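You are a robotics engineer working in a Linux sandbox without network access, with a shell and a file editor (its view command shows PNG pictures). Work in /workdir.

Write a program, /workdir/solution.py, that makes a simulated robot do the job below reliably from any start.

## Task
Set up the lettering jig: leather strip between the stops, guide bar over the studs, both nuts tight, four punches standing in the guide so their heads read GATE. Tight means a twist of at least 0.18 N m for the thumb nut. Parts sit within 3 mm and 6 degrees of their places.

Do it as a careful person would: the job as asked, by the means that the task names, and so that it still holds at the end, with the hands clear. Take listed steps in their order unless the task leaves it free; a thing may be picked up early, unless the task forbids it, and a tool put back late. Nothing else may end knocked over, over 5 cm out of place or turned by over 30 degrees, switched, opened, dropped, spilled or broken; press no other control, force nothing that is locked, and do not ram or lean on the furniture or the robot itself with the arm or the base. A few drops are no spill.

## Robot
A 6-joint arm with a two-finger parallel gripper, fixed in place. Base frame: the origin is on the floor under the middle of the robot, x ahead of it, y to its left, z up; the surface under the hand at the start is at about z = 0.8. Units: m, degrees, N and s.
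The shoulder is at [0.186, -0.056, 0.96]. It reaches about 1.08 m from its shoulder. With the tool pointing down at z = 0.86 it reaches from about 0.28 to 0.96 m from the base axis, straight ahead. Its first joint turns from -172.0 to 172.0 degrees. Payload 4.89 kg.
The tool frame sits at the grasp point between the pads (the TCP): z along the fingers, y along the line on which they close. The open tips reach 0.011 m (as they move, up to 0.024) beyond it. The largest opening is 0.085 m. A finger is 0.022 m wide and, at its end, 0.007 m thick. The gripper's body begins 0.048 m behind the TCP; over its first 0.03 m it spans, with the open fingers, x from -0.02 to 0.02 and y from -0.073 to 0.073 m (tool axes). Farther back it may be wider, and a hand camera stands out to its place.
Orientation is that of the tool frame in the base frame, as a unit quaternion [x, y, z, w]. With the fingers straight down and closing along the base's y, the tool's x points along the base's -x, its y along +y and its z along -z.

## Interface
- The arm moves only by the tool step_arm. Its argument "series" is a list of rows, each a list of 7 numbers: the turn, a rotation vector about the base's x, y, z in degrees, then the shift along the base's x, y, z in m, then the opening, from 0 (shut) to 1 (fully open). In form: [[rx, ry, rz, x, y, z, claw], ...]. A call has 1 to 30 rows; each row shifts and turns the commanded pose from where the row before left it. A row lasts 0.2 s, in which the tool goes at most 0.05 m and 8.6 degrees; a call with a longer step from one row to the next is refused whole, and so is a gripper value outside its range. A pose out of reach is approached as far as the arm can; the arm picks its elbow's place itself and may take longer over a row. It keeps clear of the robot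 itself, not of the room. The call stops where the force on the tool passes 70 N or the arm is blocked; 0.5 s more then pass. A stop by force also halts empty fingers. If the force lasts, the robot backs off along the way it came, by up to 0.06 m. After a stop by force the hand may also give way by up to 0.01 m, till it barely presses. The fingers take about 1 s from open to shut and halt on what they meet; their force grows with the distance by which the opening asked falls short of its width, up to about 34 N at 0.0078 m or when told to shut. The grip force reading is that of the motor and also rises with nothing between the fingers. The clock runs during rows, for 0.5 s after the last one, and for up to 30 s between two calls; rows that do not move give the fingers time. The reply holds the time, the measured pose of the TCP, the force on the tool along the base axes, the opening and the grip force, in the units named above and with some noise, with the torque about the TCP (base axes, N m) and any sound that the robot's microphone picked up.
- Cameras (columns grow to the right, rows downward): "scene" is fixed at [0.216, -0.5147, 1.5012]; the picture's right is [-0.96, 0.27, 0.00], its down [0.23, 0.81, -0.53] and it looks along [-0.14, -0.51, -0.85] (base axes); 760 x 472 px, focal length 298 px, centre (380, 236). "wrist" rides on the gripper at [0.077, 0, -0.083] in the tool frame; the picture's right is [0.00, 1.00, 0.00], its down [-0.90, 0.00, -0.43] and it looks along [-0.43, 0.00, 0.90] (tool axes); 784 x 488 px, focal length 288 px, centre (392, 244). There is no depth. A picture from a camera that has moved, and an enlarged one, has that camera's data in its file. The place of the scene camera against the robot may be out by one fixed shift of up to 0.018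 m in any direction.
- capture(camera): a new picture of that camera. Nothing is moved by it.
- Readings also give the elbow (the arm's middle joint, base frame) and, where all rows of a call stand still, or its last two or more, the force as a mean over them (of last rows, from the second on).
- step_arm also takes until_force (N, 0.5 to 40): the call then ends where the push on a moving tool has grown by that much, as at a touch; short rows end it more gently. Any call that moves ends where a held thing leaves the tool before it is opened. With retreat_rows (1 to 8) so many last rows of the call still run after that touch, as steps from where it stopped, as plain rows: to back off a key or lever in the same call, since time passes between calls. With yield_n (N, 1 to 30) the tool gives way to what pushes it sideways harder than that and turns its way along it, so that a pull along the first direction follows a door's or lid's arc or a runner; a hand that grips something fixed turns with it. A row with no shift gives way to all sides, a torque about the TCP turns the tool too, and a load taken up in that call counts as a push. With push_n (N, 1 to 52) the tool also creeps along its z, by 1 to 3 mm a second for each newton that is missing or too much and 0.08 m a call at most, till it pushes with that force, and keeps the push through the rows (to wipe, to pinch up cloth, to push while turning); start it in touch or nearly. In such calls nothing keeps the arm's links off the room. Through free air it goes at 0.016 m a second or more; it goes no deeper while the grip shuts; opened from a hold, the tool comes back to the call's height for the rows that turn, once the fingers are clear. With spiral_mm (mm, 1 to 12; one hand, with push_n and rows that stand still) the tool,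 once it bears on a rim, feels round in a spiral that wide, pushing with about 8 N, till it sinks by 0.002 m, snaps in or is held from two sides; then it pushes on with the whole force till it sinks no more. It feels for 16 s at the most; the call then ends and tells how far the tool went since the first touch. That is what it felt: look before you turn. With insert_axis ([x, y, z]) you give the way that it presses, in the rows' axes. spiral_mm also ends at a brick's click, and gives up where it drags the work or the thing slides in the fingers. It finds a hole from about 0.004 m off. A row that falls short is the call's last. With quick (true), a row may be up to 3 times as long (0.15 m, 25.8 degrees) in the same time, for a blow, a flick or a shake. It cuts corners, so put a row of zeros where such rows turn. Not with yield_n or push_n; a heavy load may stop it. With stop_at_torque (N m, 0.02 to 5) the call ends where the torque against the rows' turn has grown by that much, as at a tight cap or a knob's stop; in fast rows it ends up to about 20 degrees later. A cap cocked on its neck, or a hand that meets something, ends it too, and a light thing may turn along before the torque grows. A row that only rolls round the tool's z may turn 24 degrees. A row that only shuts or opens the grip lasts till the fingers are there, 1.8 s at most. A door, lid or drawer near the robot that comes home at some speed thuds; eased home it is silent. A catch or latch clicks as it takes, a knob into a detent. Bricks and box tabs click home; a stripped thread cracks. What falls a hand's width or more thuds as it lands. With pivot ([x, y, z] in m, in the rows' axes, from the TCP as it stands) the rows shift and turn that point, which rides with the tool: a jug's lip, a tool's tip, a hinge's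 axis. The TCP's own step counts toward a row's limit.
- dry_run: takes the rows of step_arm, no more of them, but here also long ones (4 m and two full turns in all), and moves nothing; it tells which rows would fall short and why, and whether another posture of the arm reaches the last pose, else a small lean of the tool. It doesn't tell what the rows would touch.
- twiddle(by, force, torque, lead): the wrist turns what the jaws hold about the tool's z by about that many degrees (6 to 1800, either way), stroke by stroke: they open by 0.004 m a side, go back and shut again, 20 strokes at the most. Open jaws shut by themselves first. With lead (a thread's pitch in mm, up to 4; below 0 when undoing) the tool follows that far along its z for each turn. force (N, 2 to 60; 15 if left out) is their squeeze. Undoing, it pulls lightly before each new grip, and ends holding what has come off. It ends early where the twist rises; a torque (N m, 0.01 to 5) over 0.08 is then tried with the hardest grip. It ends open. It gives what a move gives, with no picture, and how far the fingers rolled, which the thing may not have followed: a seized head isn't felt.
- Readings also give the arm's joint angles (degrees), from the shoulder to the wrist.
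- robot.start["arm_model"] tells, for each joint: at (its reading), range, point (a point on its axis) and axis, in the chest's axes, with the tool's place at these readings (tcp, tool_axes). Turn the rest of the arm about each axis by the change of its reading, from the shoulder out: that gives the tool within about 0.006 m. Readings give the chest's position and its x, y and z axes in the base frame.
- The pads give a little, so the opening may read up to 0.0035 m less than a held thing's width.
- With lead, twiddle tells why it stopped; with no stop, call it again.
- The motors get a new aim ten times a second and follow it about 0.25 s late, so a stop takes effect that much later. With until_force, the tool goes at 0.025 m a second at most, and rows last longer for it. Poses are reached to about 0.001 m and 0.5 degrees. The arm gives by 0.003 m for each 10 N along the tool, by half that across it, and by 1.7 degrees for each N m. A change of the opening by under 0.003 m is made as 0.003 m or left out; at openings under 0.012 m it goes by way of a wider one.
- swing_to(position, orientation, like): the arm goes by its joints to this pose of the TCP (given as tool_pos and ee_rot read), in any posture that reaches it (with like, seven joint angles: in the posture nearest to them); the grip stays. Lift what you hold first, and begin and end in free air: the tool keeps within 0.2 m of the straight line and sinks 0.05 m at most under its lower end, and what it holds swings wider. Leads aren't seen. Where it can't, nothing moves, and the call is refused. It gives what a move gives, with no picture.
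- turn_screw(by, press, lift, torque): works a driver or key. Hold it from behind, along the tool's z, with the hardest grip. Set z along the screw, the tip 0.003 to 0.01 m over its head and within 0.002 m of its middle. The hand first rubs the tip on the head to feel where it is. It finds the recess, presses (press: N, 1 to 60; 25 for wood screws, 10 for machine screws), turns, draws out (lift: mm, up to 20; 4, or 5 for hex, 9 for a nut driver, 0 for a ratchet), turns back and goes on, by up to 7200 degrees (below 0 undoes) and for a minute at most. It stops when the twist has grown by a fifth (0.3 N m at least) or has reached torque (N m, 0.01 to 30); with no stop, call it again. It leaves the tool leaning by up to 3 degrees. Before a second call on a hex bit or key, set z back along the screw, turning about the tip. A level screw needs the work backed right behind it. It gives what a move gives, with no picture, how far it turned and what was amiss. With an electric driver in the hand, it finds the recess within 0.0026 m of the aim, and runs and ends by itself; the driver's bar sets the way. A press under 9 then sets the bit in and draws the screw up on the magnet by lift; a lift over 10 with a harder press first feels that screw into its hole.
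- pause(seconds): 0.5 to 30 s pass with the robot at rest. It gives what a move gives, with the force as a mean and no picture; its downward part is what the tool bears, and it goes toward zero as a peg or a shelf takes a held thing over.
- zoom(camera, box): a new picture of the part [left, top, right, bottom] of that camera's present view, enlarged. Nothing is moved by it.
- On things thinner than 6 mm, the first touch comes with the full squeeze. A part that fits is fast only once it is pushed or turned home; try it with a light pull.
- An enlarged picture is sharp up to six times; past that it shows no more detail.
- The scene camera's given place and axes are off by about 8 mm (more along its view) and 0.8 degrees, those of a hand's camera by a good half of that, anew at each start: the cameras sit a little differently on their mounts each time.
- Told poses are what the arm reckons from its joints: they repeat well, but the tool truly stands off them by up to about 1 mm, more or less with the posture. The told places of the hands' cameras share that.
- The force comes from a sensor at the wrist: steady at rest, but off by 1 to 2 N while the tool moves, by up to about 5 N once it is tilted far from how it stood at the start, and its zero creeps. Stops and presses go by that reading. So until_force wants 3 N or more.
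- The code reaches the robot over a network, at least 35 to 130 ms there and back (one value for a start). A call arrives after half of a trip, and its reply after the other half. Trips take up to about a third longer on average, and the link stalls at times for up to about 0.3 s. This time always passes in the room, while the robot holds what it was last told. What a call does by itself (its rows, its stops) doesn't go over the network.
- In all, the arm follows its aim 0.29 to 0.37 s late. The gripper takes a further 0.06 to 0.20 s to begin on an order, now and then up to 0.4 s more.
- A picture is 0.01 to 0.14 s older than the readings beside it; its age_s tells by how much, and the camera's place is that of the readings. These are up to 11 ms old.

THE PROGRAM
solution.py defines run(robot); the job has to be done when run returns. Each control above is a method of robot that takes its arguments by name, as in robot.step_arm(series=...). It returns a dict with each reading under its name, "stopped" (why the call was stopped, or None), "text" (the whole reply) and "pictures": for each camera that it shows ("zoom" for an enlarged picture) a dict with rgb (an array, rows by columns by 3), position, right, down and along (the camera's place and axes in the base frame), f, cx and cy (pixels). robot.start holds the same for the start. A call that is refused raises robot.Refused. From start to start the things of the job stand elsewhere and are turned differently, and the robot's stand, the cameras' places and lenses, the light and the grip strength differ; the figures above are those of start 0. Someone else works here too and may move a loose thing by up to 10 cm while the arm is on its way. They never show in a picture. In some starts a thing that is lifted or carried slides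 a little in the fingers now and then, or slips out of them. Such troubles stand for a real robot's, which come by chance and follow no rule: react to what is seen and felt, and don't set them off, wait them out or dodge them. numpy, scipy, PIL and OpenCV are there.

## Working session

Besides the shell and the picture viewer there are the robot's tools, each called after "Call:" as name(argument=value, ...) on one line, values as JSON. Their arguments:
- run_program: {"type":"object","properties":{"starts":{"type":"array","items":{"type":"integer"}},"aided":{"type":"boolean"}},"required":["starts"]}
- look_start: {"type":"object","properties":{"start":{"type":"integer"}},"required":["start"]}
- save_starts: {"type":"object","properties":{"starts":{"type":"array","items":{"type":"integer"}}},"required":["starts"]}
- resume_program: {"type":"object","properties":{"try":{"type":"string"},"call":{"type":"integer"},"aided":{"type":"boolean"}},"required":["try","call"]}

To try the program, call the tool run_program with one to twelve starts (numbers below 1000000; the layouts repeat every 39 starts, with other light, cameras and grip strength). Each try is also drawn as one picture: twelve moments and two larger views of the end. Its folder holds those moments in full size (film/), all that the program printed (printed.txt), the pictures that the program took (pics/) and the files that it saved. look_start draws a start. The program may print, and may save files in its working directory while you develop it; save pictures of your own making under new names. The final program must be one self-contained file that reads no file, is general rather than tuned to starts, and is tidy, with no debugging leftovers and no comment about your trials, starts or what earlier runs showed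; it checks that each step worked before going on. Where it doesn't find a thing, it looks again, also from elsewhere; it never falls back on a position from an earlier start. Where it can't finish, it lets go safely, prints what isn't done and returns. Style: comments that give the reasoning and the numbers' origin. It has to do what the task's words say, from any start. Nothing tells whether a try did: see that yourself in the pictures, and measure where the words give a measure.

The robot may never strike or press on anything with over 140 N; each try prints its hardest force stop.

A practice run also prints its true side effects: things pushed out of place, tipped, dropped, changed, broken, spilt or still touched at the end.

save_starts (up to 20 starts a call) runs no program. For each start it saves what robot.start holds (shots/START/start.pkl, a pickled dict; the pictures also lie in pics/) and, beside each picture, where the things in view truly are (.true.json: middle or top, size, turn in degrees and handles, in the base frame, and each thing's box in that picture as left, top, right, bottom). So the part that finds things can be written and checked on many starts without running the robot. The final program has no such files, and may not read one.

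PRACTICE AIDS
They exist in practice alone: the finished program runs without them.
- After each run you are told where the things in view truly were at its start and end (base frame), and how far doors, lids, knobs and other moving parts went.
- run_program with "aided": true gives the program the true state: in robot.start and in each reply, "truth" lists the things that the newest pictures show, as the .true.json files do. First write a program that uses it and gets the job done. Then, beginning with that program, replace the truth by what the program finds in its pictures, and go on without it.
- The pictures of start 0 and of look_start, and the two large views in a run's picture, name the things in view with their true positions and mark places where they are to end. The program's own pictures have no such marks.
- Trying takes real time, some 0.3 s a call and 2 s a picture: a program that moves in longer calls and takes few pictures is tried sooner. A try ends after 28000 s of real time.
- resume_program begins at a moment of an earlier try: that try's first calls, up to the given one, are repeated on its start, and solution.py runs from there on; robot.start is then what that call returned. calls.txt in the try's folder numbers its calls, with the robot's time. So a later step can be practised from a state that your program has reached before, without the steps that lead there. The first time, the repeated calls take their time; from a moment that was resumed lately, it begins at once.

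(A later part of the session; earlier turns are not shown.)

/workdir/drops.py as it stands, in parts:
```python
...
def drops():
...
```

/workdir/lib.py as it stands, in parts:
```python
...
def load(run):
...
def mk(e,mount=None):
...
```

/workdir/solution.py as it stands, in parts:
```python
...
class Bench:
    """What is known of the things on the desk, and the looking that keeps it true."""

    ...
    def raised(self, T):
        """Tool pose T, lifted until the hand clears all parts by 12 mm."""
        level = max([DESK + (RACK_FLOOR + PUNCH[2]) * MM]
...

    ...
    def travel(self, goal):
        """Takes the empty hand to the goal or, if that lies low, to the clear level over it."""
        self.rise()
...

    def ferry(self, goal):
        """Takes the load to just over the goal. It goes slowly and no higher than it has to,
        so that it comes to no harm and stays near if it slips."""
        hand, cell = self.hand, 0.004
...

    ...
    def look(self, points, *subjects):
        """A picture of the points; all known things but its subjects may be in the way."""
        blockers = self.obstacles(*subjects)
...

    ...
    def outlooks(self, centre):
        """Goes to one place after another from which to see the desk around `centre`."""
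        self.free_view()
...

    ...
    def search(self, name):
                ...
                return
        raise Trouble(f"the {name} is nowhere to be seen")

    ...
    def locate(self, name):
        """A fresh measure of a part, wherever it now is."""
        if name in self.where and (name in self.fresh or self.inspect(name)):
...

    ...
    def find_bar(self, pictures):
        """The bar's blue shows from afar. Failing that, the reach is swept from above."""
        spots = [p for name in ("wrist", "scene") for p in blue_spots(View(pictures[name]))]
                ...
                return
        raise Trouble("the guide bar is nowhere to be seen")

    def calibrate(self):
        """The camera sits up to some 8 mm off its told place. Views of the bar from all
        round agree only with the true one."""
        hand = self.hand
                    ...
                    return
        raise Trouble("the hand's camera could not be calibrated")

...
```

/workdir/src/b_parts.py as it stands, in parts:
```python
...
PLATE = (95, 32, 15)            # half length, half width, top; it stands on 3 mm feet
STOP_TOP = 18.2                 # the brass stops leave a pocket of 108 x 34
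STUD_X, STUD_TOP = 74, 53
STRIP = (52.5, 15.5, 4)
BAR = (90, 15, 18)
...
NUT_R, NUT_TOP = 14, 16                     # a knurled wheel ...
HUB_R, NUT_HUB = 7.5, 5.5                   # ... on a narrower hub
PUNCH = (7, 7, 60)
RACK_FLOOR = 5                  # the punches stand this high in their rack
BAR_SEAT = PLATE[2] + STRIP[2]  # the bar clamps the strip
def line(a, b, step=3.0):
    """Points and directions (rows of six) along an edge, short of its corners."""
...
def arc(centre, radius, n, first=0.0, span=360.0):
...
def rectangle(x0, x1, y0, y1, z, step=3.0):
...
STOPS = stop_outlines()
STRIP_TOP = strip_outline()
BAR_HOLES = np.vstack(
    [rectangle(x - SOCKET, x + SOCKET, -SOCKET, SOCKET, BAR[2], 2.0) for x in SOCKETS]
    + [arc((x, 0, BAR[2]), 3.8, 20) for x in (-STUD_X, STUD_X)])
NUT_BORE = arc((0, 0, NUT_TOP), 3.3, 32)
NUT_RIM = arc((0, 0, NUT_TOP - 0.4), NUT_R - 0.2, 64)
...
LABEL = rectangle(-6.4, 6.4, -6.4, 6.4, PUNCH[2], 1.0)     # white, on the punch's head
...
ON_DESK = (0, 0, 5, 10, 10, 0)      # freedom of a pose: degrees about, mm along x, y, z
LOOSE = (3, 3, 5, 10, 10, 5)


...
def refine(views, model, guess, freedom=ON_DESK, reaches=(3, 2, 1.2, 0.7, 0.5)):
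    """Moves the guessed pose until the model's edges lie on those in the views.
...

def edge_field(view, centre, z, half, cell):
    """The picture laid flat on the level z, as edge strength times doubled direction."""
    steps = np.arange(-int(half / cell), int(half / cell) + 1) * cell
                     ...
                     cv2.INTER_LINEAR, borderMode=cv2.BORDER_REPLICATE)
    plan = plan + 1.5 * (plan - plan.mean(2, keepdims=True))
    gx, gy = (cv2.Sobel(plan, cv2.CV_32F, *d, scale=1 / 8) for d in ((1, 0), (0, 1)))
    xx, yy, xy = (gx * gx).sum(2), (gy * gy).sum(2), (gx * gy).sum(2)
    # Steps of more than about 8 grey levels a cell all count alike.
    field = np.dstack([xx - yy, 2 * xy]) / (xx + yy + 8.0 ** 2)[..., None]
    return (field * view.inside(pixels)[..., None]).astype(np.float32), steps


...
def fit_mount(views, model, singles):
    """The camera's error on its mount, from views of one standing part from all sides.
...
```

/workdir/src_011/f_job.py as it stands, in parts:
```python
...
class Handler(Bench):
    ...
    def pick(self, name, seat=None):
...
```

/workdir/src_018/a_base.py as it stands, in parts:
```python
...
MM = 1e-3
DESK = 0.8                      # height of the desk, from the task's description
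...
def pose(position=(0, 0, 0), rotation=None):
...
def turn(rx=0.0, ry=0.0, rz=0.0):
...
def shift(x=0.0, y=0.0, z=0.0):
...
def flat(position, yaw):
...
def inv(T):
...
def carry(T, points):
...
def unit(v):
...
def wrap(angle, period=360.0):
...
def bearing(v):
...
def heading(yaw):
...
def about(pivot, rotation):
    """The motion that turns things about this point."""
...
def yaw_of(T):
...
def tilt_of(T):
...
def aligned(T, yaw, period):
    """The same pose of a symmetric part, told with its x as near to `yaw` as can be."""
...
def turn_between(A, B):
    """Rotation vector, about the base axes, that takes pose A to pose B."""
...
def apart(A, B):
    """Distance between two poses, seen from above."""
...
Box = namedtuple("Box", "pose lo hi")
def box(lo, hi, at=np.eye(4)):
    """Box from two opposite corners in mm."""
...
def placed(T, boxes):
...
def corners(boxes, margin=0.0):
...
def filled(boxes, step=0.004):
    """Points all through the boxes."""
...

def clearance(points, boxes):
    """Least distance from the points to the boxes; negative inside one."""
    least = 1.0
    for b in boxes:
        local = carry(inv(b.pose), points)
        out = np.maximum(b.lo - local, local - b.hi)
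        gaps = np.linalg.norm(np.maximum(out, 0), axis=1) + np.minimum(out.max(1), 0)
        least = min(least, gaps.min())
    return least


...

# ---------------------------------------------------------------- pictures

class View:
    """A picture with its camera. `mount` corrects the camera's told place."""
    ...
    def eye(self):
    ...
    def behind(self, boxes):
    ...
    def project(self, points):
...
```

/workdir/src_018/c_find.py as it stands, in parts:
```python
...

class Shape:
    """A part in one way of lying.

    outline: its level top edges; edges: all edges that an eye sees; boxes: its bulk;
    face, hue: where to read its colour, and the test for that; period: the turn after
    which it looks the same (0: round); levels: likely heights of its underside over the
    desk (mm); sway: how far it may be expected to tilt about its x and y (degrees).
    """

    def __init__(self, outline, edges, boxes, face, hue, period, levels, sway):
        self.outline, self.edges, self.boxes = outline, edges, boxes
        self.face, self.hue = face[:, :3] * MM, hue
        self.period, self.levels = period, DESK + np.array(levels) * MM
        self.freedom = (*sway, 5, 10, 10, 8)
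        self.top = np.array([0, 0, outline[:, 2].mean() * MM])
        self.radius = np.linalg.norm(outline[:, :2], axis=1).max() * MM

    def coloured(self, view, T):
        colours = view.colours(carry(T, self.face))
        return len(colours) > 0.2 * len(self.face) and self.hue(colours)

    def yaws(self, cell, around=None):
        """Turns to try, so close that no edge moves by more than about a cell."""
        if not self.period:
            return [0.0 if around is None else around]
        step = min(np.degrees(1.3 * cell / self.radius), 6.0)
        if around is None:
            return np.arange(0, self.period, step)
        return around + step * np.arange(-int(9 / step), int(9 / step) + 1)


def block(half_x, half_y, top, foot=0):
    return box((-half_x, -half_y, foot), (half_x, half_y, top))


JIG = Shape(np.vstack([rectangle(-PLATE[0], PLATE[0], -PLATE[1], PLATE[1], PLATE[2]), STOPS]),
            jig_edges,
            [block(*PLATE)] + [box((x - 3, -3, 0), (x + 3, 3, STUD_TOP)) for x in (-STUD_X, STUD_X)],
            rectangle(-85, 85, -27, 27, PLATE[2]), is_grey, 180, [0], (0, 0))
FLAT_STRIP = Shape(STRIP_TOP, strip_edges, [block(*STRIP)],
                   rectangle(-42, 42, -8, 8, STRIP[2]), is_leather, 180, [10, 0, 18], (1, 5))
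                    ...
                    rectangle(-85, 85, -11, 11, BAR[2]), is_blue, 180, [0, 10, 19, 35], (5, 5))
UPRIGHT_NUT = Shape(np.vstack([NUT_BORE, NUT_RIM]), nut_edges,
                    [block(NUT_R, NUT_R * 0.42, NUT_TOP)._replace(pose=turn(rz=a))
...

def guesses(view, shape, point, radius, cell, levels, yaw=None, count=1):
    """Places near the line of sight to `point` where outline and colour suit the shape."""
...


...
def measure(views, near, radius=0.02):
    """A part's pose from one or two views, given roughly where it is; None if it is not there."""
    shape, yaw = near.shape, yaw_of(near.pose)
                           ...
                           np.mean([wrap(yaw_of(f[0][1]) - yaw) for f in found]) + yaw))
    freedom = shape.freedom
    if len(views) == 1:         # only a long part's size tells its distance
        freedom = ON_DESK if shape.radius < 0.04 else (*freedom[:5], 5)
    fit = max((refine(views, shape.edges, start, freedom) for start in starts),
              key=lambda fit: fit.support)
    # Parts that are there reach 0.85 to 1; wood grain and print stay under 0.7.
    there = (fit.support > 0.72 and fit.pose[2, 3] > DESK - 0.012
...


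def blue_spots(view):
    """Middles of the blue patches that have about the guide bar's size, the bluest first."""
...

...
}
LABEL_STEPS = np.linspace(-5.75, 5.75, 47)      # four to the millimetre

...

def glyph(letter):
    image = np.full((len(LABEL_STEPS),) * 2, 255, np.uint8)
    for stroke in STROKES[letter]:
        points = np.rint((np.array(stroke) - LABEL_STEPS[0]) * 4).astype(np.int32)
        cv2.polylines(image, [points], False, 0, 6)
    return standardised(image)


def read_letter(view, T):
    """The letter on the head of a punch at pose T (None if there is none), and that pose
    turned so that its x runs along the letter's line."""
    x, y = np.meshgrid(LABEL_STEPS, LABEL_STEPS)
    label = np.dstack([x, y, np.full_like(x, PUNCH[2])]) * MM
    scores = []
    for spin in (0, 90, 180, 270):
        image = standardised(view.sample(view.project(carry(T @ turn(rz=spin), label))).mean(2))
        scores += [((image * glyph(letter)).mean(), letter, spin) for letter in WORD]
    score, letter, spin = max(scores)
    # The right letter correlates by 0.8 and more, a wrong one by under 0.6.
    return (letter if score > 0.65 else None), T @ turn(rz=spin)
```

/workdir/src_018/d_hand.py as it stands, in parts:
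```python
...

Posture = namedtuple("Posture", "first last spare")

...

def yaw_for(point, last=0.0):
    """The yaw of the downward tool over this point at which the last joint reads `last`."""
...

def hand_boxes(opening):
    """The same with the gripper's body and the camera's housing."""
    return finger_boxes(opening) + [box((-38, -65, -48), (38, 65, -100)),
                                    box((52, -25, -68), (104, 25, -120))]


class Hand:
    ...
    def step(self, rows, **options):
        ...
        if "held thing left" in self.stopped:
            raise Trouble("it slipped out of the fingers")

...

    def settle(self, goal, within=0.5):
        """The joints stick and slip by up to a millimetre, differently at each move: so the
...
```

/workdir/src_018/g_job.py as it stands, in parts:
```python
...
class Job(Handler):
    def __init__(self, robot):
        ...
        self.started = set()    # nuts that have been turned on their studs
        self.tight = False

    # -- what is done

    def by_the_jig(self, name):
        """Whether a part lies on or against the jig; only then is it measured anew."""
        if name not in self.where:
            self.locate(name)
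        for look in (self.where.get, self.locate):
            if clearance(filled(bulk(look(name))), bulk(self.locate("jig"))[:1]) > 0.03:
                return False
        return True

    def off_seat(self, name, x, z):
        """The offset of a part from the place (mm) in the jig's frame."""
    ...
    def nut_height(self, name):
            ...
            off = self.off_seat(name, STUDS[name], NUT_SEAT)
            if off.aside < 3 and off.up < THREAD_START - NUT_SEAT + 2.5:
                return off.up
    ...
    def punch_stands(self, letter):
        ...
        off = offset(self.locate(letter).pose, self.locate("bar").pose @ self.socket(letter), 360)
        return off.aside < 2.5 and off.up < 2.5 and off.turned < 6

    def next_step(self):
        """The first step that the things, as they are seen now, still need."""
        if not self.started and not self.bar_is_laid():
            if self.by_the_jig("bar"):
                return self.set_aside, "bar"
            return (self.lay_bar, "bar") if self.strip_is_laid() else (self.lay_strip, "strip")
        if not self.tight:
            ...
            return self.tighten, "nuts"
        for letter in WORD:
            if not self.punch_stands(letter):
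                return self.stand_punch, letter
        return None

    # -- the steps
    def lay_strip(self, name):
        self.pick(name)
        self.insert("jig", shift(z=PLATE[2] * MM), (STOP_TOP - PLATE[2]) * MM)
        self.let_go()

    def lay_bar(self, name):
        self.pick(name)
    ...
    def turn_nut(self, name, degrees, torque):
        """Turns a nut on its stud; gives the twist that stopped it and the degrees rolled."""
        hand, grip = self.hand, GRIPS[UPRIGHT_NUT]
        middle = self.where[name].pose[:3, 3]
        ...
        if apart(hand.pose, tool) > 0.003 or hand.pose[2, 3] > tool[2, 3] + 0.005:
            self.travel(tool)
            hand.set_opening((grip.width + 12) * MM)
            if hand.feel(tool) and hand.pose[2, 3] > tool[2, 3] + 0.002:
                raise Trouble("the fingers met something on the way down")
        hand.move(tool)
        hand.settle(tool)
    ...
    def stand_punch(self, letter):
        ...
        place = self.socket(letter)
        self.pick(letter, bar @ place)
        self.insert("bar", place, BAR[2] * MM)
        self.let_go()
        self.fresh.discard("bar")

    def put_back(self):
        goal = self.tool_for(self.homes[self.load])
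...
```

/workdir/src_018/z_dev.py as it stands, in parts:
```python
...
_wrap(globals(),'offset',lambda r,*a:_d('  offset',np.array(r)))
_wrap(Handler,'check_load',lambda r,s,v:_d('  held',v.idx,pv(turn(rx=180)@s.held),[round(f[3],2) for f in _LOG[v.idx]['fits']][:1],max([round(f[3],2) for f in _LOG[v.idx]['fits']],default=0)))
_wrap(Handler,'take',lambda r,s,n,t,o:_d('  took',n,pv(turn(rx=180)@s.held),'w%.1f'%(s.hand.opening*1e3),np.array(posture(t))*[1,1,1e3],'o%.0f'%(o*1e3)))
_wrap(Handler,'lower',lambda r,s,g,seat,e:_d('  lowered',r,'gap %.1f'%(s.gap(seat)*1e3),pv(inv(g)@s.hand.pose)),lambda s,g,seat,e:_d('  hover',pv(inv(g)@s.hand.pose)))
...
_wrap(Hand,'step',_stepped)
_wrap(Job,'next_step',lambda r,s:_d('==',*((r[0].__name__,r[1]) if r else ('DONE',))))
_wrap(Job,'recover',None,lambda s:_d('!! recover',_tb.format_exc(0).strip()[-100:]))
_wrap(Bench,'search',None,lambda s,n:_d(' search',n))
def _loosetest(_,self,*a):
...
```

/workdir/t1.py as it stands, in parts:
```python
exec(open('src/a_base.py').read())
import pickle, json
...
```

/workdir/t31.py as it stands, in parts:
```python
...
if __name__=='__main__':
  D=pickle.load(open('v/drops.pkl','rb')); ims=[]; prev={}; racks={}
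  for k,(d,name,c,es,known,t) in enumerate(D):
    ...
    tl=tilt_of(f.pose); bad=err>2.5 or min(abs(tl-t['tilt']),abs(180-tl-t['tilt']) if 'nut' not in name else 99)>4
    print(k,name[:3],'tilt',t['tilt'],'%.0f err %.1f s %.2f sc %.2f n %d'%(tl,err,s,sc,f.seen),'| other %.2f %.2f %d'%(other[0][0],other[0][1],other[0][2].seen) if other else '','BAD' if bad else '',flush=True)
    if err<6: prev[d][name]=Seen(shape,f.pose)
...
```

View /workdir/v/a.png

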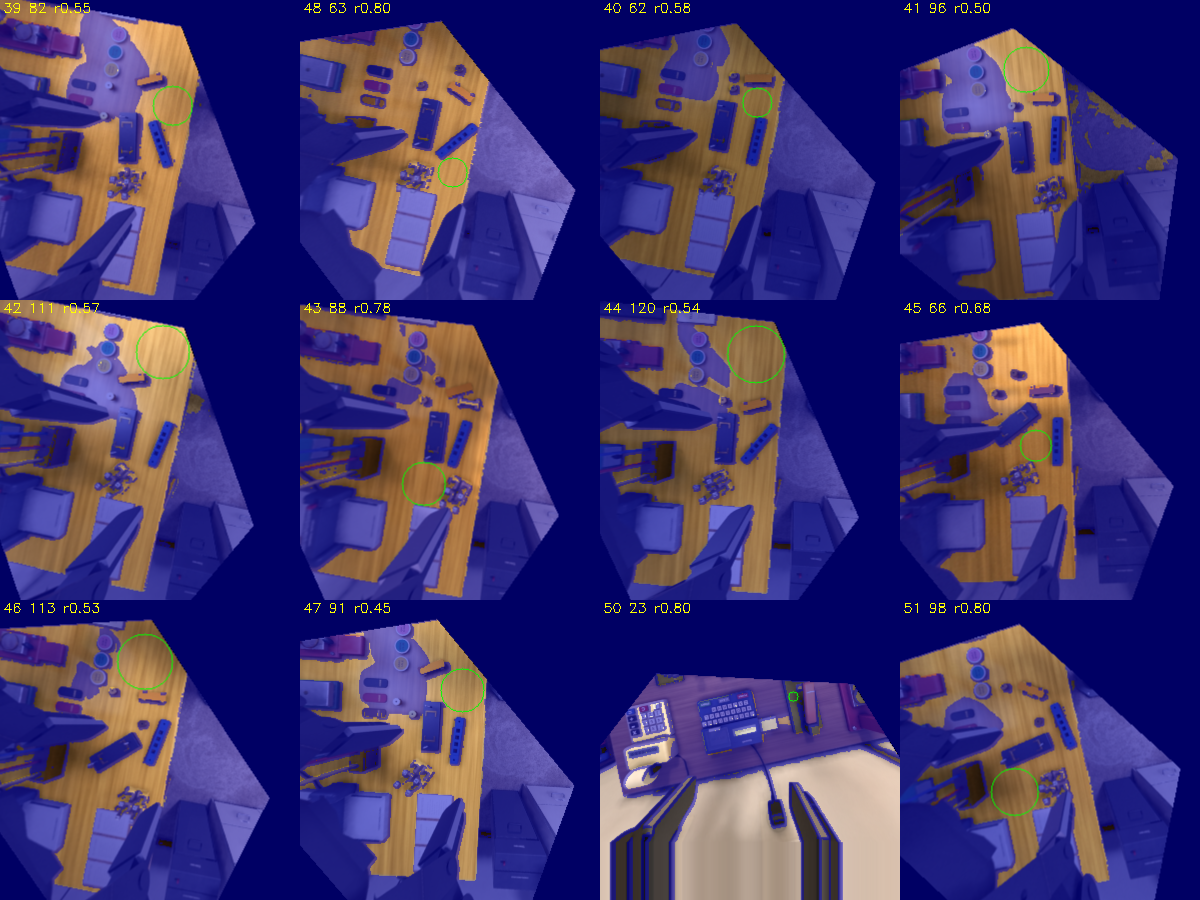

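```bash
cd /workdir && python3 - <<'EOF'
def sub(p,pairs):
    s=open(p).read()
    for a,b in pairs:
        assert s.count(a)==1,(p,a,s.count(a))
        s=s.replace(a,b)
    open(p,'w').write(s)

sub('src/a_base.py',[('''def clearance(points, boxes):
    """Least distance from the points to the boxes; negative inside one."""
    least = 1.0
    for b in boxes:
        local = carry(inv(b.pose), points)
        out = np.maximum(b.lo - local, local - b.hi)
        gaps = np.linalg.norm(np.maximum(out, 0), axis=1) + np.minimum(out.max(1), 0)
        least = min(least, gaps.min())
    return least
''','''def clearance(points, boxes):
    """Each point's distance to the nearest of the boxes; negative inside one."""
    least = np.ones(len(points))
    for b in boxes:
        local = carry(inv(b.pose), points)
        out = np.maximum(b.lo - local, local - b.hi)
        gaps = np.linalg.norm(np.maximum(out, 0), axis=1) + np.minimum(out.max(1), 0)
        least = np.minimum(least, gaps)
    return least
'''),
('''# ---------------------------------------------------------------- pictures
''','''# Maps have cells of 4 mm and go 1.4 m each way from the base; PLAN holds the cells' places.
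CELL, CELLS = 0.004, 350
PLAN = np.dstack(np.meshgrid(*[np.arange(-CELLS, CELLS + 1) * CELL] * 2, [DESK], indexing="ij"))


def cells_of(points):
    index = np.rint(points[..., :2] / CELL).astype(int).clip(-CELLS, CELLS) + CELLS
    return index[..., 0], index[..., 1]


def relief(boxes, floor=DESK):
    """Map of the boxes' heights."""
    heights = np.full(PLAN.shape[:2], floor, np.float32)
    if boxes:
        points = filled(boxes, 0.003)
        np.maximum.at(heights, cells_of(points), points[:, 2])
    return heights


def room_in(free):
    """Map of the distance to the nearest cell that is not free."""
    return cv2.distanceTransform(free.astype(np.uint8), cv2.DIST_L2, 5) * CELL


def widened(image, cells):
    return cv2.dilate(image, cv2.getStructuringElement(cv2.MORPH_ELLIPSE, (2 * cells + 1,) * 2))


# ---------------------------------------------------------------- pictures
''')])

sub('src/b_parts.py',[('''LOOSE = (3, 3, 5, 10, 10, 5)
''','''ANYHOW = (8, 8, 8, 4, 4, 4)
'''),
('''def edge_field(view''','''def edge_directions(rgb, half):
    """Edge strength (0 to 1) times doubled direction; `half` grey levels a pixel count half."""
    rgb = rgb + 1.5 * (rgb - rgb.mean(2, keepdims=True))
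    gx, gy = (cv2.Sobel(rgb, cv2.CV_32F, *d, scale=1 / 8) for d in ((1, 0), (0, 1)))
    xx, yy, xy = (gx * gx).sum(2), (gy * gy).sum(2), (gx * gy).sum(2)
    return np.dstack([xx - yy, 2 * xy]) / (xx + yy + half ** 2)[..., None]


def edge_field(view'''),
('''    plan = plan + 1.5 * (plan - plan.mean(2, keepdims=True))
    gx, gy = (cv2.Sobel(plan, cv2.CV_32F, *d, scale=1 / 8) for d in ((1, 0), (0, 1)))
    xx, yy, xy = (gx * gx).sum(2), (gy * gy).sum(2), (gx * gy).sum(2)
    # Steps of more than about 8 grey levels a cell all count alike.
    field = np.dstack([xx - yy, 2 * xy]) / (xx + yy + 8.0 ** 2)[..., None]
    return (field * view.inside(pixels)[..., None]).astype(np.float32), steps
''','''    return (edge_directions(plan, 8.0) * view.inside(pixels)[..., None]).astype(np.float32), steps
'''),
('''    """The picture laid flat on the level z, as edge strength times doubled direction."""''','''    """The edge directions in the picture laid flat on the level z."""''')])

s=open('src/c_find.py').read()
a=s.index('class Shape:'); b=s.index('def guesses(')
s=s[:a]+'''class Shape:
    """A kind of part.

    outline: its top edges as it stands upright; edges: those that an eye sees then, and
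    body: those it sees in any pose; boxes: its bulk; face, hue: where to read its colour,
    and the test for that; period: the turn after which it looks the same (0: round);
    levels: likely heights of its underside over the desk (mm); sway: how far it may be
    expected to tilt about its x and y (degrees); toppled: its other ways of resting on
    the desk, each a quarter turn further from upright.
    """

    def __init__(self, outline, edges, boxes, face, hue, period, levels, sway,
                 body=None, toppled=()):
        self.outline, self.edges, self.body, self.boxes = outline, edges, body or edges, boxes
        self.face, self.hue = face[:, :3] * MM, hue
        self.period, self.levels = period, DESK + np.array(levels) * MM
        self.freedom = (*sway, 5, 10, 10, 8)
        self.rests = [np.eye(4), *toppled]
        self.top = np.array([0, 0, outline[:, 2].mean() * MM])
        self.middle = corners(boxes[:1]).mean(0)
        self.flip = about(self.middle, turn(rx=180))
        self.radius = np.linalg.norm(outline[:, :2], axis=1).max() * MM

    def coloured(self, view, T):
        colours = view.colours(carry(T, self.face))
        return len(colours) > 0.2 * len(self.face) and self.hue(colours)

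    def yaws(self, cell, around=None):
        """Turns to try, so close that no edge moves by more than about a cell."""
        if not self.period:
            return [0.0 if around is None else around]
        step = min(np.degrees(1.3 * cell / self.radius), 6.0)
        if around is None:
            return np.arange(0, self.period, step)
        return around + step * np.arange(-int(9 / step), int(9 / step) + 1)


def block(half_x, half_y, top, foot=0):
    return box((-half_x, -half_y, foot), (half_x, half_y, top))


A_JIG = Shape(np.vstack([rectangle(-PLATE[0], PLATE[0], -PLATE[1], PLATE[1], PLATE[2]), STOPS]),
              jig_edges,
              [block(*PLATE)] + [box((x - 3, -3, 0), (x + 3, 3, STUD_TOP)) for x in (-STUD_X, STUD_X)],
              rectangle(-85, 85, -27, 27, PLATE[2]), is_grey, 180, [0], (0, 0))
A_STRIP = Shape(STRIP_TOP, strip_edges, [block(*STRIP)],
                rectangle(-42, 42, -8, 8, STRIP[2]), is_leather, 180, [10, 0, 18], (1, 5))
A_BAR = Shape(np.vstack([rectangle(-BAR[0], BAR[0], -BAR[1], BAR[1], BAR[2]), BAR_HOLES]),
              bar_edges, [block(*BAR)],
              rectangle(-85, 85, -11, 11, BAR[2]), is_blue, 180, [0, 10, 19, 35], (5, 5))
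A_NUT = Shape(np.vstack([NUT_BORE, NUT_RIM]), nut_edges,
              [block(NUT_R, NUT_R * 0.42, NUT_TOP)._replace(pose=turn(rz=a))
               for a in (0, 45, 90, 135)],
              arc((0, 0, NUT_TOP), 9, 12), is_metal, 0, [0], (2, 2),
              toppled=[shift(-(NUT_HUB + NUT_TOP) / 2 * MM, 0, (NUT_R - 1) * MM) @ turn(ry=90),
                       shift(z=NUT_TOP * MM) @ turn(ry=180)])
# Steel mirrors the desk, so a standing punch is known by its label alone.
A_PUNCH = Shape(LABEL, label_edges, [block(*PUNCH)],
                rectangle(-5.7, 5.7, -5.7, 5.7, PUNCH[2], 2), is_white, 90, [RACK_FLOOR], (0, 0),
                body=punch_edges,
                toppled=[shift(-PUNCH[2] / 2 * MM, 0, PUNCH[0] * MM) @ turn(ry=90)])

WORD = "GATE"
NUTS = ("first nut", "second nut")
SHAPES = {"jig": A_JIG, "strip": A_STRIP, "bar": A_BAR,
          **dict.fromkeys(NUTS, A_NUT), **dict.fromkeys(WORD, A_PUNCH)}

Seen = namedtuple("Seen", "shape pose")


def bulk(seen):
    return placed(seen.pose, seen.shape.boxes)


def top_of(seen):
    return carry(seen.pose, seen.shape.top)


def middle_of(seen):
    return carry(seen.pose, seen.shape.middle)


def upright(seen):
    """A punch may lean by some 15 degrees in the rack's wide holes."""
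    return tilt_of(seen.pose) < 20


'''+s[b:]
s=s.replace('''    """A part's pose from one or two views, given roughly where it is; None if it is not there."""''','''    """An upright part's pose from one or two views, given roughly where it is; None if it
    is not there."""''')
s=s.replace('''    freedom = shape.freedom
    if len(views) == 1:         # only a long part's size tells its distance
        freedom = ON_DESK if shape.radius < 0.04 else (*freedom[:5], 5)
''','''    freedom = shape.freedom
    if len(views) == 1:         # only a long part's size tells its distance
        freedom = ON_DESK if shape.radius < 0.04 else (*freedom[:5], 5)
    elif shape is A_NUT:        # upside down it looks much the same
        starts += [start @ shape.flip for start in starts]
''')
s=s.replace('''def blue_spots(view):''','''def bare_desk(view, centre):
    """Map of where the view shows no edge and the desk's hue: the commonest round `centre`."""
    pixels = view.project(PLAN)
    light = np.log(view.sample(pixels) + 15)
    hue = cv2.blur(light - light.mean(2, keepdims=True), (3, 3))
    near = view.inside(pixels) & (np.linalg.norm(PLAN - centre, axis=2) < 0.2)
    steps = cv2.morphologyEx(light.mean(2), cv2.MORPH_GRADIENT, np.ones((3, 3)))
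    # Grain and soft shadows change hue and brightness by less than these shares.
    return (view.inside(pixels) & (steps < 0.22)
            & (np.linalg.norm(hue - np.median(hue[near], 0), axis=2) < 0.16))


def blue_spots(view):''')
a=s.index('LABEL_STEPS =')
s=s[:a]+'''

def glyph(letter):
    """The letter at four pixels to the millimetre, 11.5 mm square."""
    image = np.full((47, 47), 255, np.uint8)
    for stroke in STROKES[letter]:
        cv2.polylines(image, [np.rint(np.array(stroke) * 4 + 23).astype(np.int32)], False, 0, 6)
    return cv2.GaussianBlur(image.astype(np.float32), (0, 0), 1.5)


def read_letter(view, T):
    """The letter on the head of a punch at pose T (None if there is none), and that pose
    turned so that its x runs along the letter's line."""
    x, y = np.meshgrid(*[np.linspace(-7.25, 7.25, 59)] * 2)     # T may be 1.5 mm off
    label = np.dstack([x, y, np.full_like(x, PUNCH[2])]) * MM
    scores = []
    for spin in (0, 90, 180, 270):
        image = view.sample(view.project(carry(T @ turn(rz=spin), label))).mean(2)
        image = cv2.GaussianBlur(image, (0, 0), 1.5)
        scores += [(cv2.matchTemplate(image, glyph(letter), cv2.TM_CCOEFF_NORMED).max(),
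                    letter, spin) for letter in WORD]
    score, letter, spin = max(scores)
    # The right letter correlates by 0.8 and more, a wrong one by under 0.65.
    return (letter if score > 0.72 else None), T @ turn(rz=spin)


# ---------------------------------------------------------------- parts that have fallen

DIRECTIONS = 12                 # edges are sorted into so many


def edge_maps(view, pixel_size, reaches, masked):
    """For each direction, how well an edge that runs so is borne out at each pixel: by
    edges within `reaches` mm, beyond what grain and clutter give anywhere around."""
    free = np.pad(np.ones(view.size[::-1] - 2, np.float32), 1)
    for b in masked:
        outline = view.project(corners([b], MM)).clip(-5000, 5000).astype(np.int32)
        cv2.fillConvexPoly(free, cv2.convexHull(outline), 0)
    field, maps = edge_directions(view.smooth, 4.0), []
    for doubled in np.arange(DIRECTIONS) * 360 / DIRECTIONS:
        sharp = (np.maximum(field @ -heading(doubled)[:2], 0) ** 2 * free).astype(np.float32)
        near = np.mean([widened(sharp, int(reach * MM / pixel_size)) for reach in reaches], 0)
        maps.append((near - 0.7 * cv2.blur(near, (int(0.03 / pixel_size),) * 2)) * free)
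    return np.array(maps)


class Scatter:
    """Finds a part that may lie in any way: poses are strewn over the desk and the things
    on it, and those whose edges show best in all views climb to where they show better."""

    def __init__(self, views, shape):
        self.views, self.shape = views, shape
        self.random = np.random.default_rng(0)
        # Forty of the part's edge points, from its middle, for each of 400 lines of sight.
        self.sights = unit(self.random.normal(size=(400, 3)))
        models = [shape.body(shape.middle / MM + 300 * sight) for sight in self.sights]
        edges = np.array([m[np.linspace(0, len(m) - 1, 40).astype(int)] for m in models])
        self.points, self.ways = edges[..., :3] * MM - shape.middle, edges[..., 3:]

    def merit(self, turns, places, maps):
        total = 0
        for view, edge_map in zip(self.views, maps):
            axes = view.camera[:3, :3]
            rows, middles = turns.transpose(0, 2, 1) @ axes, (places - view.eye) @ axes
            sight = (self.sights @ (rows @ -middles[..., None])[..., 0].T).argmax(0)
            points, ways = self.points[sight] @ rows + middles[:, None], self.ways[sight] @ rows
            rays = points[..., :2] / points[..., 2:]
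            ways = ways[..., :2] - rays * ways[..., 2:]
            way = np.rint(np.arctan2(ways[..., 1], ways[..., 0]) * DIRECTIONS / np.pi).astype(int)
            pixels = np.rint(rays * view.f + view.centre).astype(int).clip(0, view.size - 1)
            total = total + edge_map[way % DIRECTIONS, pixels[..., 1], pixels[..., 0]].mean(1)
        return total

    def strewn(self, centre, radius, heights, count):
        """Poses at rest or leaning, let down until they touch what is under them."""
        random, shape = self.random, self.shape
        rests = np.array(shape.rests)[random.integers(len(shape.rests), size=count), :3, :3]
        leans = random.normal(size=(count, 3)) * random.choice([0, 0.2, 0.45], (count, 1))
        spins = np.outer(random.uniform(0, 2 * np.pi, count), [0, 0, 1])
        turns = (Rotation.from_rotvec(spins) * Rotation.from_rotvec(leans)).as_matrix() @ rests
        places = centre + random.uniform(-radius, radius, (count, 3)) * [1, 1, 0]
        body = filled(shape.boxes[:1], max(0.012, shape.radius / 5)) - shape.middle
        points = body @ turns.transpose(0, 2, 1) + places[:, None]
        # It may also lie on something unknown, or be sunk in a hole.
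        places[:, 2] += ((heights[cells_of(points)] - points[..., 2]).max(1)
                         + random.choice([0, 0, 0.006, -0.006], count))
        return turns, places

    def find(self, centre, radius, obstacles, twins):
        """The likeliest poses near `centre`, clear of the known `twins` of the part."""
        turns, places = self.strewn(centre, radius, relief(obstacles), 80000)
        size = np.mean([view.pixel_size(centre) for view in self.views])
        extent = np.linalg.norm(self.points, axis=2).max()
        for reaches, rounds in (((1.5, 3, 5), ((2000, 3), (1000, 2), (500, 1.5))),
                                ((0.5, 1, 2), ((300, 1), (200, 0.7), (100, 0.5)))):
            maps = [edge_maps(view, size, reaches, twins) for view in self.views]
            merits = np.hstack([self.merit(turns[k:k + 4000], places[k:k + 4000], maps)
                                for k in range(0, len(places), 4000)])
            for count, stride in rounds:        # so many of the best take steps of so many mm
                best = np.argsort(-merits)[:count]
                turns, places, merits = turns[best], places[best], merits[best]
                for _ in range(12):
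                    swing, slide = self.random.normal(size=(2, count, 3)) * stride * MM
                    tried = (Rotation.from_rotvec(swing / extent).as_matrix() @ turns,
                             places + 0.7 * slide)
                    merit = self.merit(*tried, maps)
                    up = merit > merits
                    turns[up], places[up], merits[up] = tried[0][up], tried[1][up], merit[up]
        kept = []
        for k in np.argsort(-merits):
            if all(np.linalg.norm(places[k] - places[j]) > 0.004
                   or turns[k, :, 2] @ turns[j, :, 2] < 0.97 for j in kept):
                kept.append(k)
        return [pose(places[k], turns[k]) @ pose(-self.shape.middle) for k in kept[:10]]


def measure_fallen(views, shape, T):
    """The support for a part that lies about in pose T, and its pose; None if it is not there."""
    if T[2, 2] < 0 and shape is not A_NUT:      # the others' edges are alike either way up
        T = T @ shape.flip
    fit = refine(views, shape.body, T, ANYHOW, (2, 1.2, 0.7, 0.5))
    seen = Seen(shape, fit.pose)
    whole = sum(len(shape.body(carry(inv(fit.pose), view.eye) / MM)) for view in views)
    # The edges of steel are faint; but from above, a punch that lies mirrors nothing coloured.
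    if shape is A_PUNCH:
        axis = carry(fit.pose, line((0, 0, 5), (0, 0, PUNCH[2] - 5))[:, :3] * MM)
        coloured = upright(seen) or any(len(c) and is_grey(c)
                                        for c in (view.colours(axis) for view in views))
    else:
        coloured = any(shape.coloured(view, fit.pose) for view in views)
    there = (fit.support > (0.66 if shape is A_PUNCH else 0.72) and fit.seen > 0.45 * whole
             and coloured and middle_of(seen)[2] > DESK - 0.002)
    return (fit.support, seen) if there else None
'''
open('src/c_find.py','w').write(s)

sub('src/d_hand.py',[('''Posture = named''','''class Slip(Trouble):
    """The load has left the fingers."""


Posture = named'''),
('''raise Trouble("it slipped out of the fingers")''','''raise Slip("it slipped out of the fingers")'''),
('''    def settle(self''','''    def sink(self, goal, short=0.0025):
        """Feels its way down; gives whether it came within `short` of the goal's height.
        The force reading wavers, so a touch counts only if it is felt again."""
        for _ in range(2):
            if self.pose[2, 3] > goal[2, 3] + 0.007 and self.feel(shift(z=0.006) @ goal):
                continue
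            self.settle(shift(z=0.006) @ goal, 0.7)
            if not self.feel(goal, stride=0.002) or self.pose[2, 3] < goal[2, 3] + short:
                return True
        return False

    def settle(self''')])
EOF
cat > src/e_bench.py <<'EOF'


# ---------------------------------------------------------------- finding things on the desk

RACK_BLOCK = block(18, 18, 15)  # the rack, 84 x 84 x 20, is four such, each round a punch's foot


class Bench:
    """What is known of the things on the desk, and the looking that keeps it true."""

    def __init__(self, robot):
        self.hand = Hand(robot)
        self.where = {}         # name: Seen
        self.fresh = set()      # names of those measured since anything may have moved them
        self.taken = set()      # names of those that have been in the fingers
        self.lost = {}          # name: the place where it was last seen or held
        self.rack = {}          # letter: the pose of its place in the rack
        self.yaws = {}          # name: the way in which its x last pointed
        self.middle = None      # where to begin a search
        self.bare = np.zeros(PLAN.shape[:2], bool)      # map of where the desk is clear
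        self.load = None        # the name of the part in the fingers ...
        self.held = None        # ... and its pose in the tool frame

    # -- room to move in

    def carried(self, tool):
        return Seen(SHAPES[self.load], tool @ self.held)

    def obstacles(self, *but):
        return ([RACK_BLOCK._replace(pose=T) for T in self.rack.values()]
                + [b for name, seen in self.where.items()
                   if name not in but and name != self.load for b in bulk(seen)])

    def raised(self, T):
        """Tool pose T, lifted until the hand clears all parts by 12 mm."""
        level = max([DESK + (RACK_FLOOR + PUNCH[2]) * MM]
                    + [corners([b])[:, 2].max() for b in self.obstacles()]) + 0.012
        for _ in range(3):
            lowest = corners(placed(T, hand_boxes(self.hand.opening)))[:, 2].min()
            T = shift(z=max(level - lowest, 0)) @ T
            T = reachable(T, carry(T, [0, 0, 0.04]))
        return T

    def rise(self):
        hand = self.hand
        goal = self.raised(hand.aim)
        if goal[2, 3] - hand.aim[2, 3] > 0.002:
            if abs(tilt_of(goal) - tilt_of(hand.aim)) > 0.5:    # clear of the part before it leans
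                hand.move(shift(z=min(0.02, goal[2, 3] - hand.aim[2, 3])) @ hand.aim)
            hand.move(goal)

    def travel(self, goal):
        """Takes the empty hand to the goal or, if that lies low, to the clear level over it."""
        self.rise()
        self.hand.move(self.raised(goal))

    def ferry(self, goal):
        """Takes the load to just over the goal. It goes slowly and no higher than it has to,
        so that it comes to no harm and stays near if it falls."""
        hand = self.hand
        # Unknown things between the parts are flat; the highest is the strip's 10 mm rest.
        ground = widened(relief(self.obstacles(), DESK + 0.012), 3)
        body = filled(hand_boxes(hand.opening) + bulk(self.carried(np.eye(4))), 0.008)
        way = [hand.aim] + hand.way_to(goal, 0.014)
        levels = []
        for T in way:
            points = carry(T, body)
            levels.append(T[2, 3] + (ground[cells_of(points)] + 0.008 - points[:, 2]).max())
        # The arm cuts corners: it is up a row early, and climbs by 15 mm a row at the most.
        rows = np.arange(len(way))
        levels = (levels - 0.015 * np.maximum(np.abs(rows - rows[:, None]) - 1, 0)).max(1)
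        way = [reachable(shift(z=level - T[2, 3]) @ T, T[:3, 3]) for T, level in zip(way, levels)]
        hand.fly(hand.way_to(way[0], 0.012) + way)

    def open_place(self):
        """A spot with bare desk all round, well away from high things and easy to reach."""
        heights = relief(self.obstacles())
        reach = np.linalg.norm((PLAN - SHOULDER)[..., :2], axis=2)
        merit = (room_in(self.bare & (heights < DESK + MM)).clip(0, 0.11)
                 + 0.3 * room_in(heights < DESK + 0.03).clip(0, 0.25)
                 - 0.1 * np.linalg.norm(PLAN - self.middle, axis=2)
                 - 0.3 * (np.abs(reach - 0.55) - 0.07).clip(0) - ~self.bare)
        return PLAN[np.unravel_index(merit.argmax(), merit.shape)]

    # -- looking

    def look(self, points, *subjects):
        """A picture of the points; all known things but its subjects may be in the way."""
        blockers = self.obstacles(*subjects)
        if self.load and self.load not in subjects:
            blockers += bulk(self.carried(self.hand.pose))
        return self.hand.look(points).behind(blockers)

    def free_view(self):
        self.rise()
        self.hand.set_opening(MAX_OPENING)

    def look_round(self, name, points, target, distance, yaws):
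        """Pictures of the points from several sides, the nearest side first."""
        hand, views = self.hand, []
        self.free_view()
        ends = [abs(wrap(yaw - yaw_of(hand.aim))) for yaw in (yaws[0], yaws[-1])]
        for yaw in yaws if ends[0] < ends[1] else yaws[::-1]:
            self.travel(hand.viewpoint(target, yaw, distance))
            views.append(self.look(points, name))
        return views

    def outlooks(self, centre):
        """Goes to one place after another from which to see the desk around `centre`."""
        outward = unit((centre - SHOULDER) * [1, 1, 0])
        left = np.cross([0, 0, 1], outward)
        for out, side in ((0.05, 0), (-0.1, 0.17), (-0.1, -0.17), (0.1, 0.15), (0.1, -0.15)):
            target = np.array([*(centre + out * outward + side * left)[:2], DESK])
            target += outward * max(0.58 - np.linalg.norm((target - SHOULDER)[:2]), 0)
            self.free_view()
            self.travel(self.hand.viewpoint(target, yaw_for(target), 0.44))
            yield self.hand.look(), target

    def twins(self, name):
        """The other known parts that look like this one."""
        return [seen for other, seen in self.where.items()
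                if other != name and seen.shape is SHAPES[name]]

    def remember(self, name, seen):
        if name in ("jig", "bar"):      # alike from both ends: their x is kept the same way round
            seen = Seen(seen.shape, aligned(seen.pose, self.yaws.get(name, 0), 180))
            self.yaws[name] = yaw_of(seen.pose)
        if name in WORD and name not in self.taken and tilt_of(seen.pose) < 3:
            self.note_rack(name, seen.pose)
        self.where[name] = seen

    def note_rack(self, letter, T):
        """A punch that the hand has not touched shows where the rack now is."""
        before = self.rack.setdefault(letter, T)
        if apart(before, T) > 0.008 or abs(turn_between(before, T)[2]) > 12:
            motion = flat((*T[:2, 3], before[2, 3]), yaw_of(T)) @ inv(before)
            self.rack = {other: motion @ place for other, place in self.rack.items()}
            for other in set(self.rack) - self.taken:
                self.where[other] = Seen(A_PUNCH, self.rack[other])
                self.fresh.discard(other)

    def identify(self, name, view, seen):
        """Notes a part that has been measured; gives whether it is the one asked for.
        A standing punch goes by its letter."""
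        if seen is None:
            return False
        found = name
        if seen.shape is A_PUNCH and upright(seen):
            found, T = read_letter(view, seen.pose)
            seen = Seen(A_PUNCH, T)
        if found:
            self.remember(found, seen)
        return found == name

    def spot(self, name, view, centre, radius=0.35):
        """Looks for an upright part in a wide view, and makes sure in enlarged ones."""
        shape = SHAPES[name]
        cell = 0.002 if shape.radius > 0.04 else 0.0012
        found = [Seen(shape, T) for score, T in
                 guesses(view, shape, centre, radius, cell, shape.levels, count=30)
                 if score > 0.52 and 0.3 < apart(T, pose(SHOULDER)) < 1.05
                 and all(apart(T, twin.pose) > 0.014 for twin in self.twins(name))]
        for guess in found[:6]:
            close = self.look(corners(bulk(guess), 0.015), name)
            if self.identify(name, close, measure([close], guess, 0.008)):
                return True
        return False

    def rummage(self, name, place):
        """Looks from three sides for a part that lies anyhow within 0.1 m of the place."""
        shape, centre = SHAPES[name], np.array([*place[:2], DESK + 0.015])
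        rim = [centre + (0.11 + shape.radius / 2) * heading(a) for a in range(0, 360, 30)]
        views = self.look_round(name, np.array(rim), centre, 0.33,
                                [yaw_for(centre, last) for last in (-100, 0, 100)])
        twins = [b for twin in self.twins(name) for b in bulk(twin)]
        fits = [measure_fallen(views, shape, T)
                for T in Scatter(views, shape).find(centre, 0.1, self.obstacles(name), twins)]
        found = []
        for _, seen in sorted(filter(None, fits), key=lambda fit: -fit[0]):
            if all(np.linalg.norm(middle_of(seen) - middle_of(other)) > 0.01 for other in found):
                found.append(seen)
        return found[:3]

    def sightings(self, name):
        """Looks further and further afield, and gives what might be the part."""
        place = self.lost.get(name, self.middle)
        if name in self.lost:
            yield from self.rummage(name, place)
        for view, target in self.outlooks(place):
            if self.spot(name, view, (place + target) / 2):
                yield self.where[name]
        for way in [np.zeros(3)] + [heading(a) for a in range(0, 360, 60)]:
            yield from self.rummage(name, place + 0.16 * way)

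    def inspect(self, name):
        """Measures a part from near by; gives whether it was about where last seen."""
        near = self.where[name]
        shape, points = near.shape, corners(bulk(near), 0.018)
        distance = 0.16 + 0.6 * shape.radius
        if upright(near):
            yaw = yaw_for(top_of(near))
            if shape.radius > 0.04:     # a long part shows best between the fingers
                yaw = yaw_of(aligned(near.pose, yaw, 180))
            views = self.look_round(name, points, top_of(near), distance, [yaw - 30, yaw + 30])
            seen = measure(views, near)
        else:
            target = middle_of(near)
            views = self.look_round(name, points, target, distance + 0.03,
                                    [yaw_for(target, last) for last in (-100, 0, 100)])
            _, seen = measure_fallen(views, shape, near.pose) or (0, None)
        return any(self.identify(name, view, seen) for view in views)

    def locate(self, name):
        """A fresh measure of a part, wherever it now is."""
        if name not in self.where or not (name in self.fresh or self.inspect(name)):
            if name in self.where:
                self.lost[name] = middle_of(self.where.pop(name))
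            for self.where[name] in self.sightings(name):
                if self.inspect(name):
                    break
                del self.where[name]
            else:
                raise Trouble(f"the {name} is nowhere to be seen")
        self.fresh.add(name)
        return self.where[name]

    # -- getting to know the desk

    def find_bar(self, pictures):
        """The bar's blue shows from afar. Failing that, the reach is swept from above."""
        spots = [p for name in ("wrist", "scene") for p in blue_spots(View(pictures[name]))]
        first = bearing(self.hand.pose[:3, 3])
        sweep = [heading(np.clip(first + a, -150, 150)) * 0.6 + [0, 0, DESK]
                 for a in (0, 35, -35, 70, -70, 105, -105, 140, -140)]
        for centre in spots[:3] + sweep:
            view, _ = next(self.outlooks(centre))
            if any(self.spot("bar", view, p, 0.03) for p in blue_spots(view)):
                self.middle = self.where["bar"].pose[:3, 3]
                return
        raise Trouble("the guide bar is nowhere to be seen")

    def calibrate(self):
        """The camera sits up to some 8 mm off its told place. Views of the bar from all
        round agree only with the true one."""
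        hand = self.hand
        for _ in range(3):
            views, singles = [], []
            for last, distance, side in ((0, 0.30, 0.09), (120, 0.22, 0), (-40, 0.22, -0.06),
                                         (-120, 0.22, 0)):
                bar = self.where["bar"]
                target = top_of(bar)
                self.travel(hand.viewpoint(target, yaw_for(target, last), distance) @ shift(y=side))
                views.append(self.look(corners(bulk(bar), 0.025), "bar"))
                singles.append(measure(views[-1:], bar, 0.025))
                if singles[-1] is None:
                    any(self.spot("bar", view, target) for view, _ in self.outlooks(target))
                    break
            else:
                mount, T, error = fit_mount(views, bar_edges, [s.pose for s in singles])
                if error < 0.22:            # mm; a bar that stood still gives about 0.1
                    hand.mount = mount
                    self.remember("bar", Seen(A_BAR, T))
                    return
        raise Trouble("the hand's camera could not be calibrated")

    def survey(self):
        """Notes where the parts are, so that the hand can keep clear of them."""
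        for view, target in itertools.islice(self.outlooks(self.middle), 3):
            self.bare |= bare_desk(view, target)
            for name in SHAPES:
                if name not in self.where:
                    self.spot(name, view, target)
EOF
cat > src/f_handle.py <<'EOF'


# ---------------------------------------------------------------- handling parts

# A way to take a part as it rests: its width between the pads, the fingertips' height over
# its underside, how far from its middle they may sit (all mm), how far the hand may lean,
# and the turn of the pads from its y (degrees).
Grip = namedtuple("Grip", "width tips offsets lean spin", defaults=((0,), 0, 0))
# For each rest of a shape. Only the very first grip fits between the stops, nuts and punches.
GRIPS = {
    A_STRIP: [[Grip(31, -1.5, (0, 12, -12, 25, -25)), Grip(31, -1.5, (38, -38, 48, -48))]],
    A_BAR: [[Grip(30, 4, (0, 12, -12, 25, -25, 40, -40)), Grip(30, 9, (0, 30, -30, 55, -55))]],
    A_NUT: [[Grip(27, 4.5), Grip(27, 9, (0, 5, -5), 10)],
            [Grip(27, 6, (0, 6, -6), 10), Grip(16, 8, (0, 6, -6), 10, 90)],
            [Grip(27, 1.5), Grip(27, 5, (0, 5, -5), 10)]],
    A_PUNCH: [[Grip(14, 30, (0,), 25), Grip(14, 42, (0,), 25)],
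              [Grip(14, 2, (0, 9, -9, 18, -18, 26, -26), 25), Grip(14, 7, (0, 12, -12, 24, -24), 25),
               Grip(60, 2, (0, 7, -7), 10, 90)]],
}
# A quarter turn in the fingers takes the hand from this lean to 55 degrees the other way.
TUMBLE_LEAN = 35
# Where the pads take a toppled part for that (mm towards the end that comes up): a punch
# over its weight, a nut so that the fingertips clear the desk before and after.
TUMBLE_OFFSETS = {(A_PUNCH, 1): 8, (A_NUT, 1): 4.5, (A_NUT, 2): 2.2}

Grasp = namedtuple("Grasp", "tool opening width part working")


def tool_on(T, grip, along=0.0, lean=0.0):
    """The tool's pose on a part that rests in the frame T, leant about the line on which
    the pads close. The pads are 22 mm wide: the further they lean, the nearer to the
    middle comes their lower corner."""
    a = np.radians(lean)
    beyond = 11 * np.sign(a) * (np.cos(a) - np.cos(2 * a))
    return (T @ shift((along - beyond) * MM, 0, (grip.tips + 11 * abs(np.sin(a))) * MM)
            @ turn(ry=lean) @ turn(rx=180) @ shift(z=-tip_reach(grip.width * MM)))


def levelled(T):
    """A tilt that is within the error of measuring is none."""
    return flat(T[:3, 3], yaw_of(T)) if tilt_of(T) < 3 else T


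def stances(seen):
    """The number of the rest that a part is nearest to, and the frames in which it has
    that rest, with the turn about its own axis that each of them takes."""
    shape, T = seen
    rest = min(int(round(tilt_of(T) / 90)), len(shape.rests) - 1)
    step = shape.period or (3 if rest == 1 else 15)
    frames = [(levelled(T @ turn(rz=spin) @ inv(shape.rests[rest])), spin)
              for spin in range(0, 360 if rest == 1 else 180, step)]
    frames.sort(key=lambda frame: round(tilt_of(frame[0])))
    return rest, frames[:1] if rest == 1 else frames


class Handler(Bench):
    """Takes parts up, stands them upright and puts them in their seats."""

    def __init__(self, robot):
        super().__init__(robot)
        self.bumps = []         # boxes where the fingertips have met something unknown
        self.width = None       # of the load, between the pads

    def grasps(self, name):
        """All ways to take a part, each with a cost for its grip, offset and lean."""
        seen = self.where[name]
        rest, frames = stances(seen)
        for rank, grip in enumerate(GRIPS[seen.shape][rest]):
            for (frame, spin), side, along, lean, slack in itertools.product(
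                    frames, (0, 180), grip.offsets, range(-grip.lean, grip.lean + 1, 5), (12, 7)):
                tool = tool_on(frame @ turn(rz=grip.spin + side), grip, along, lean)
                working = rest == rank == 0 and (
                    seen.shape is not A_PUNCH or (spin == 0 and upright(seen)))
                cost = (6 * (rank > 0) + 0.3 * (12 - slack) + 0.1 * abs(along)
                        + 0.15 * abs(lean) + 0.05 * (180 - tilt_of(tool)))
                yield cost, Grasp(tool, (grip.width + slack) * MM, grip.width * MM,
                                  frame @ seen.shape.rests[rest], working)

    def choose_grasp(self, name, seat=None):
        """The grasp with the most room for the hand, the least lean and an easy wrist.
        It is a working one if the part can go to its `seat` in it."""
        T = self.where[name].pose
        near = [b for b in self.obstacles(name) + self.bumps if apart(b.pose, T) < 0.25]
        # Tips that reach a little too deep stop on the desk in good time.
        near.append(Box(np.eye(4), np.array([-2, -2, 0]), np.array([2, 2, DESK - 0.005])))
        hands, best = {}, (np.inf, None)
        for cost, grasp in sorted(self.grasps(name), key=lambda choice: choice[0]):
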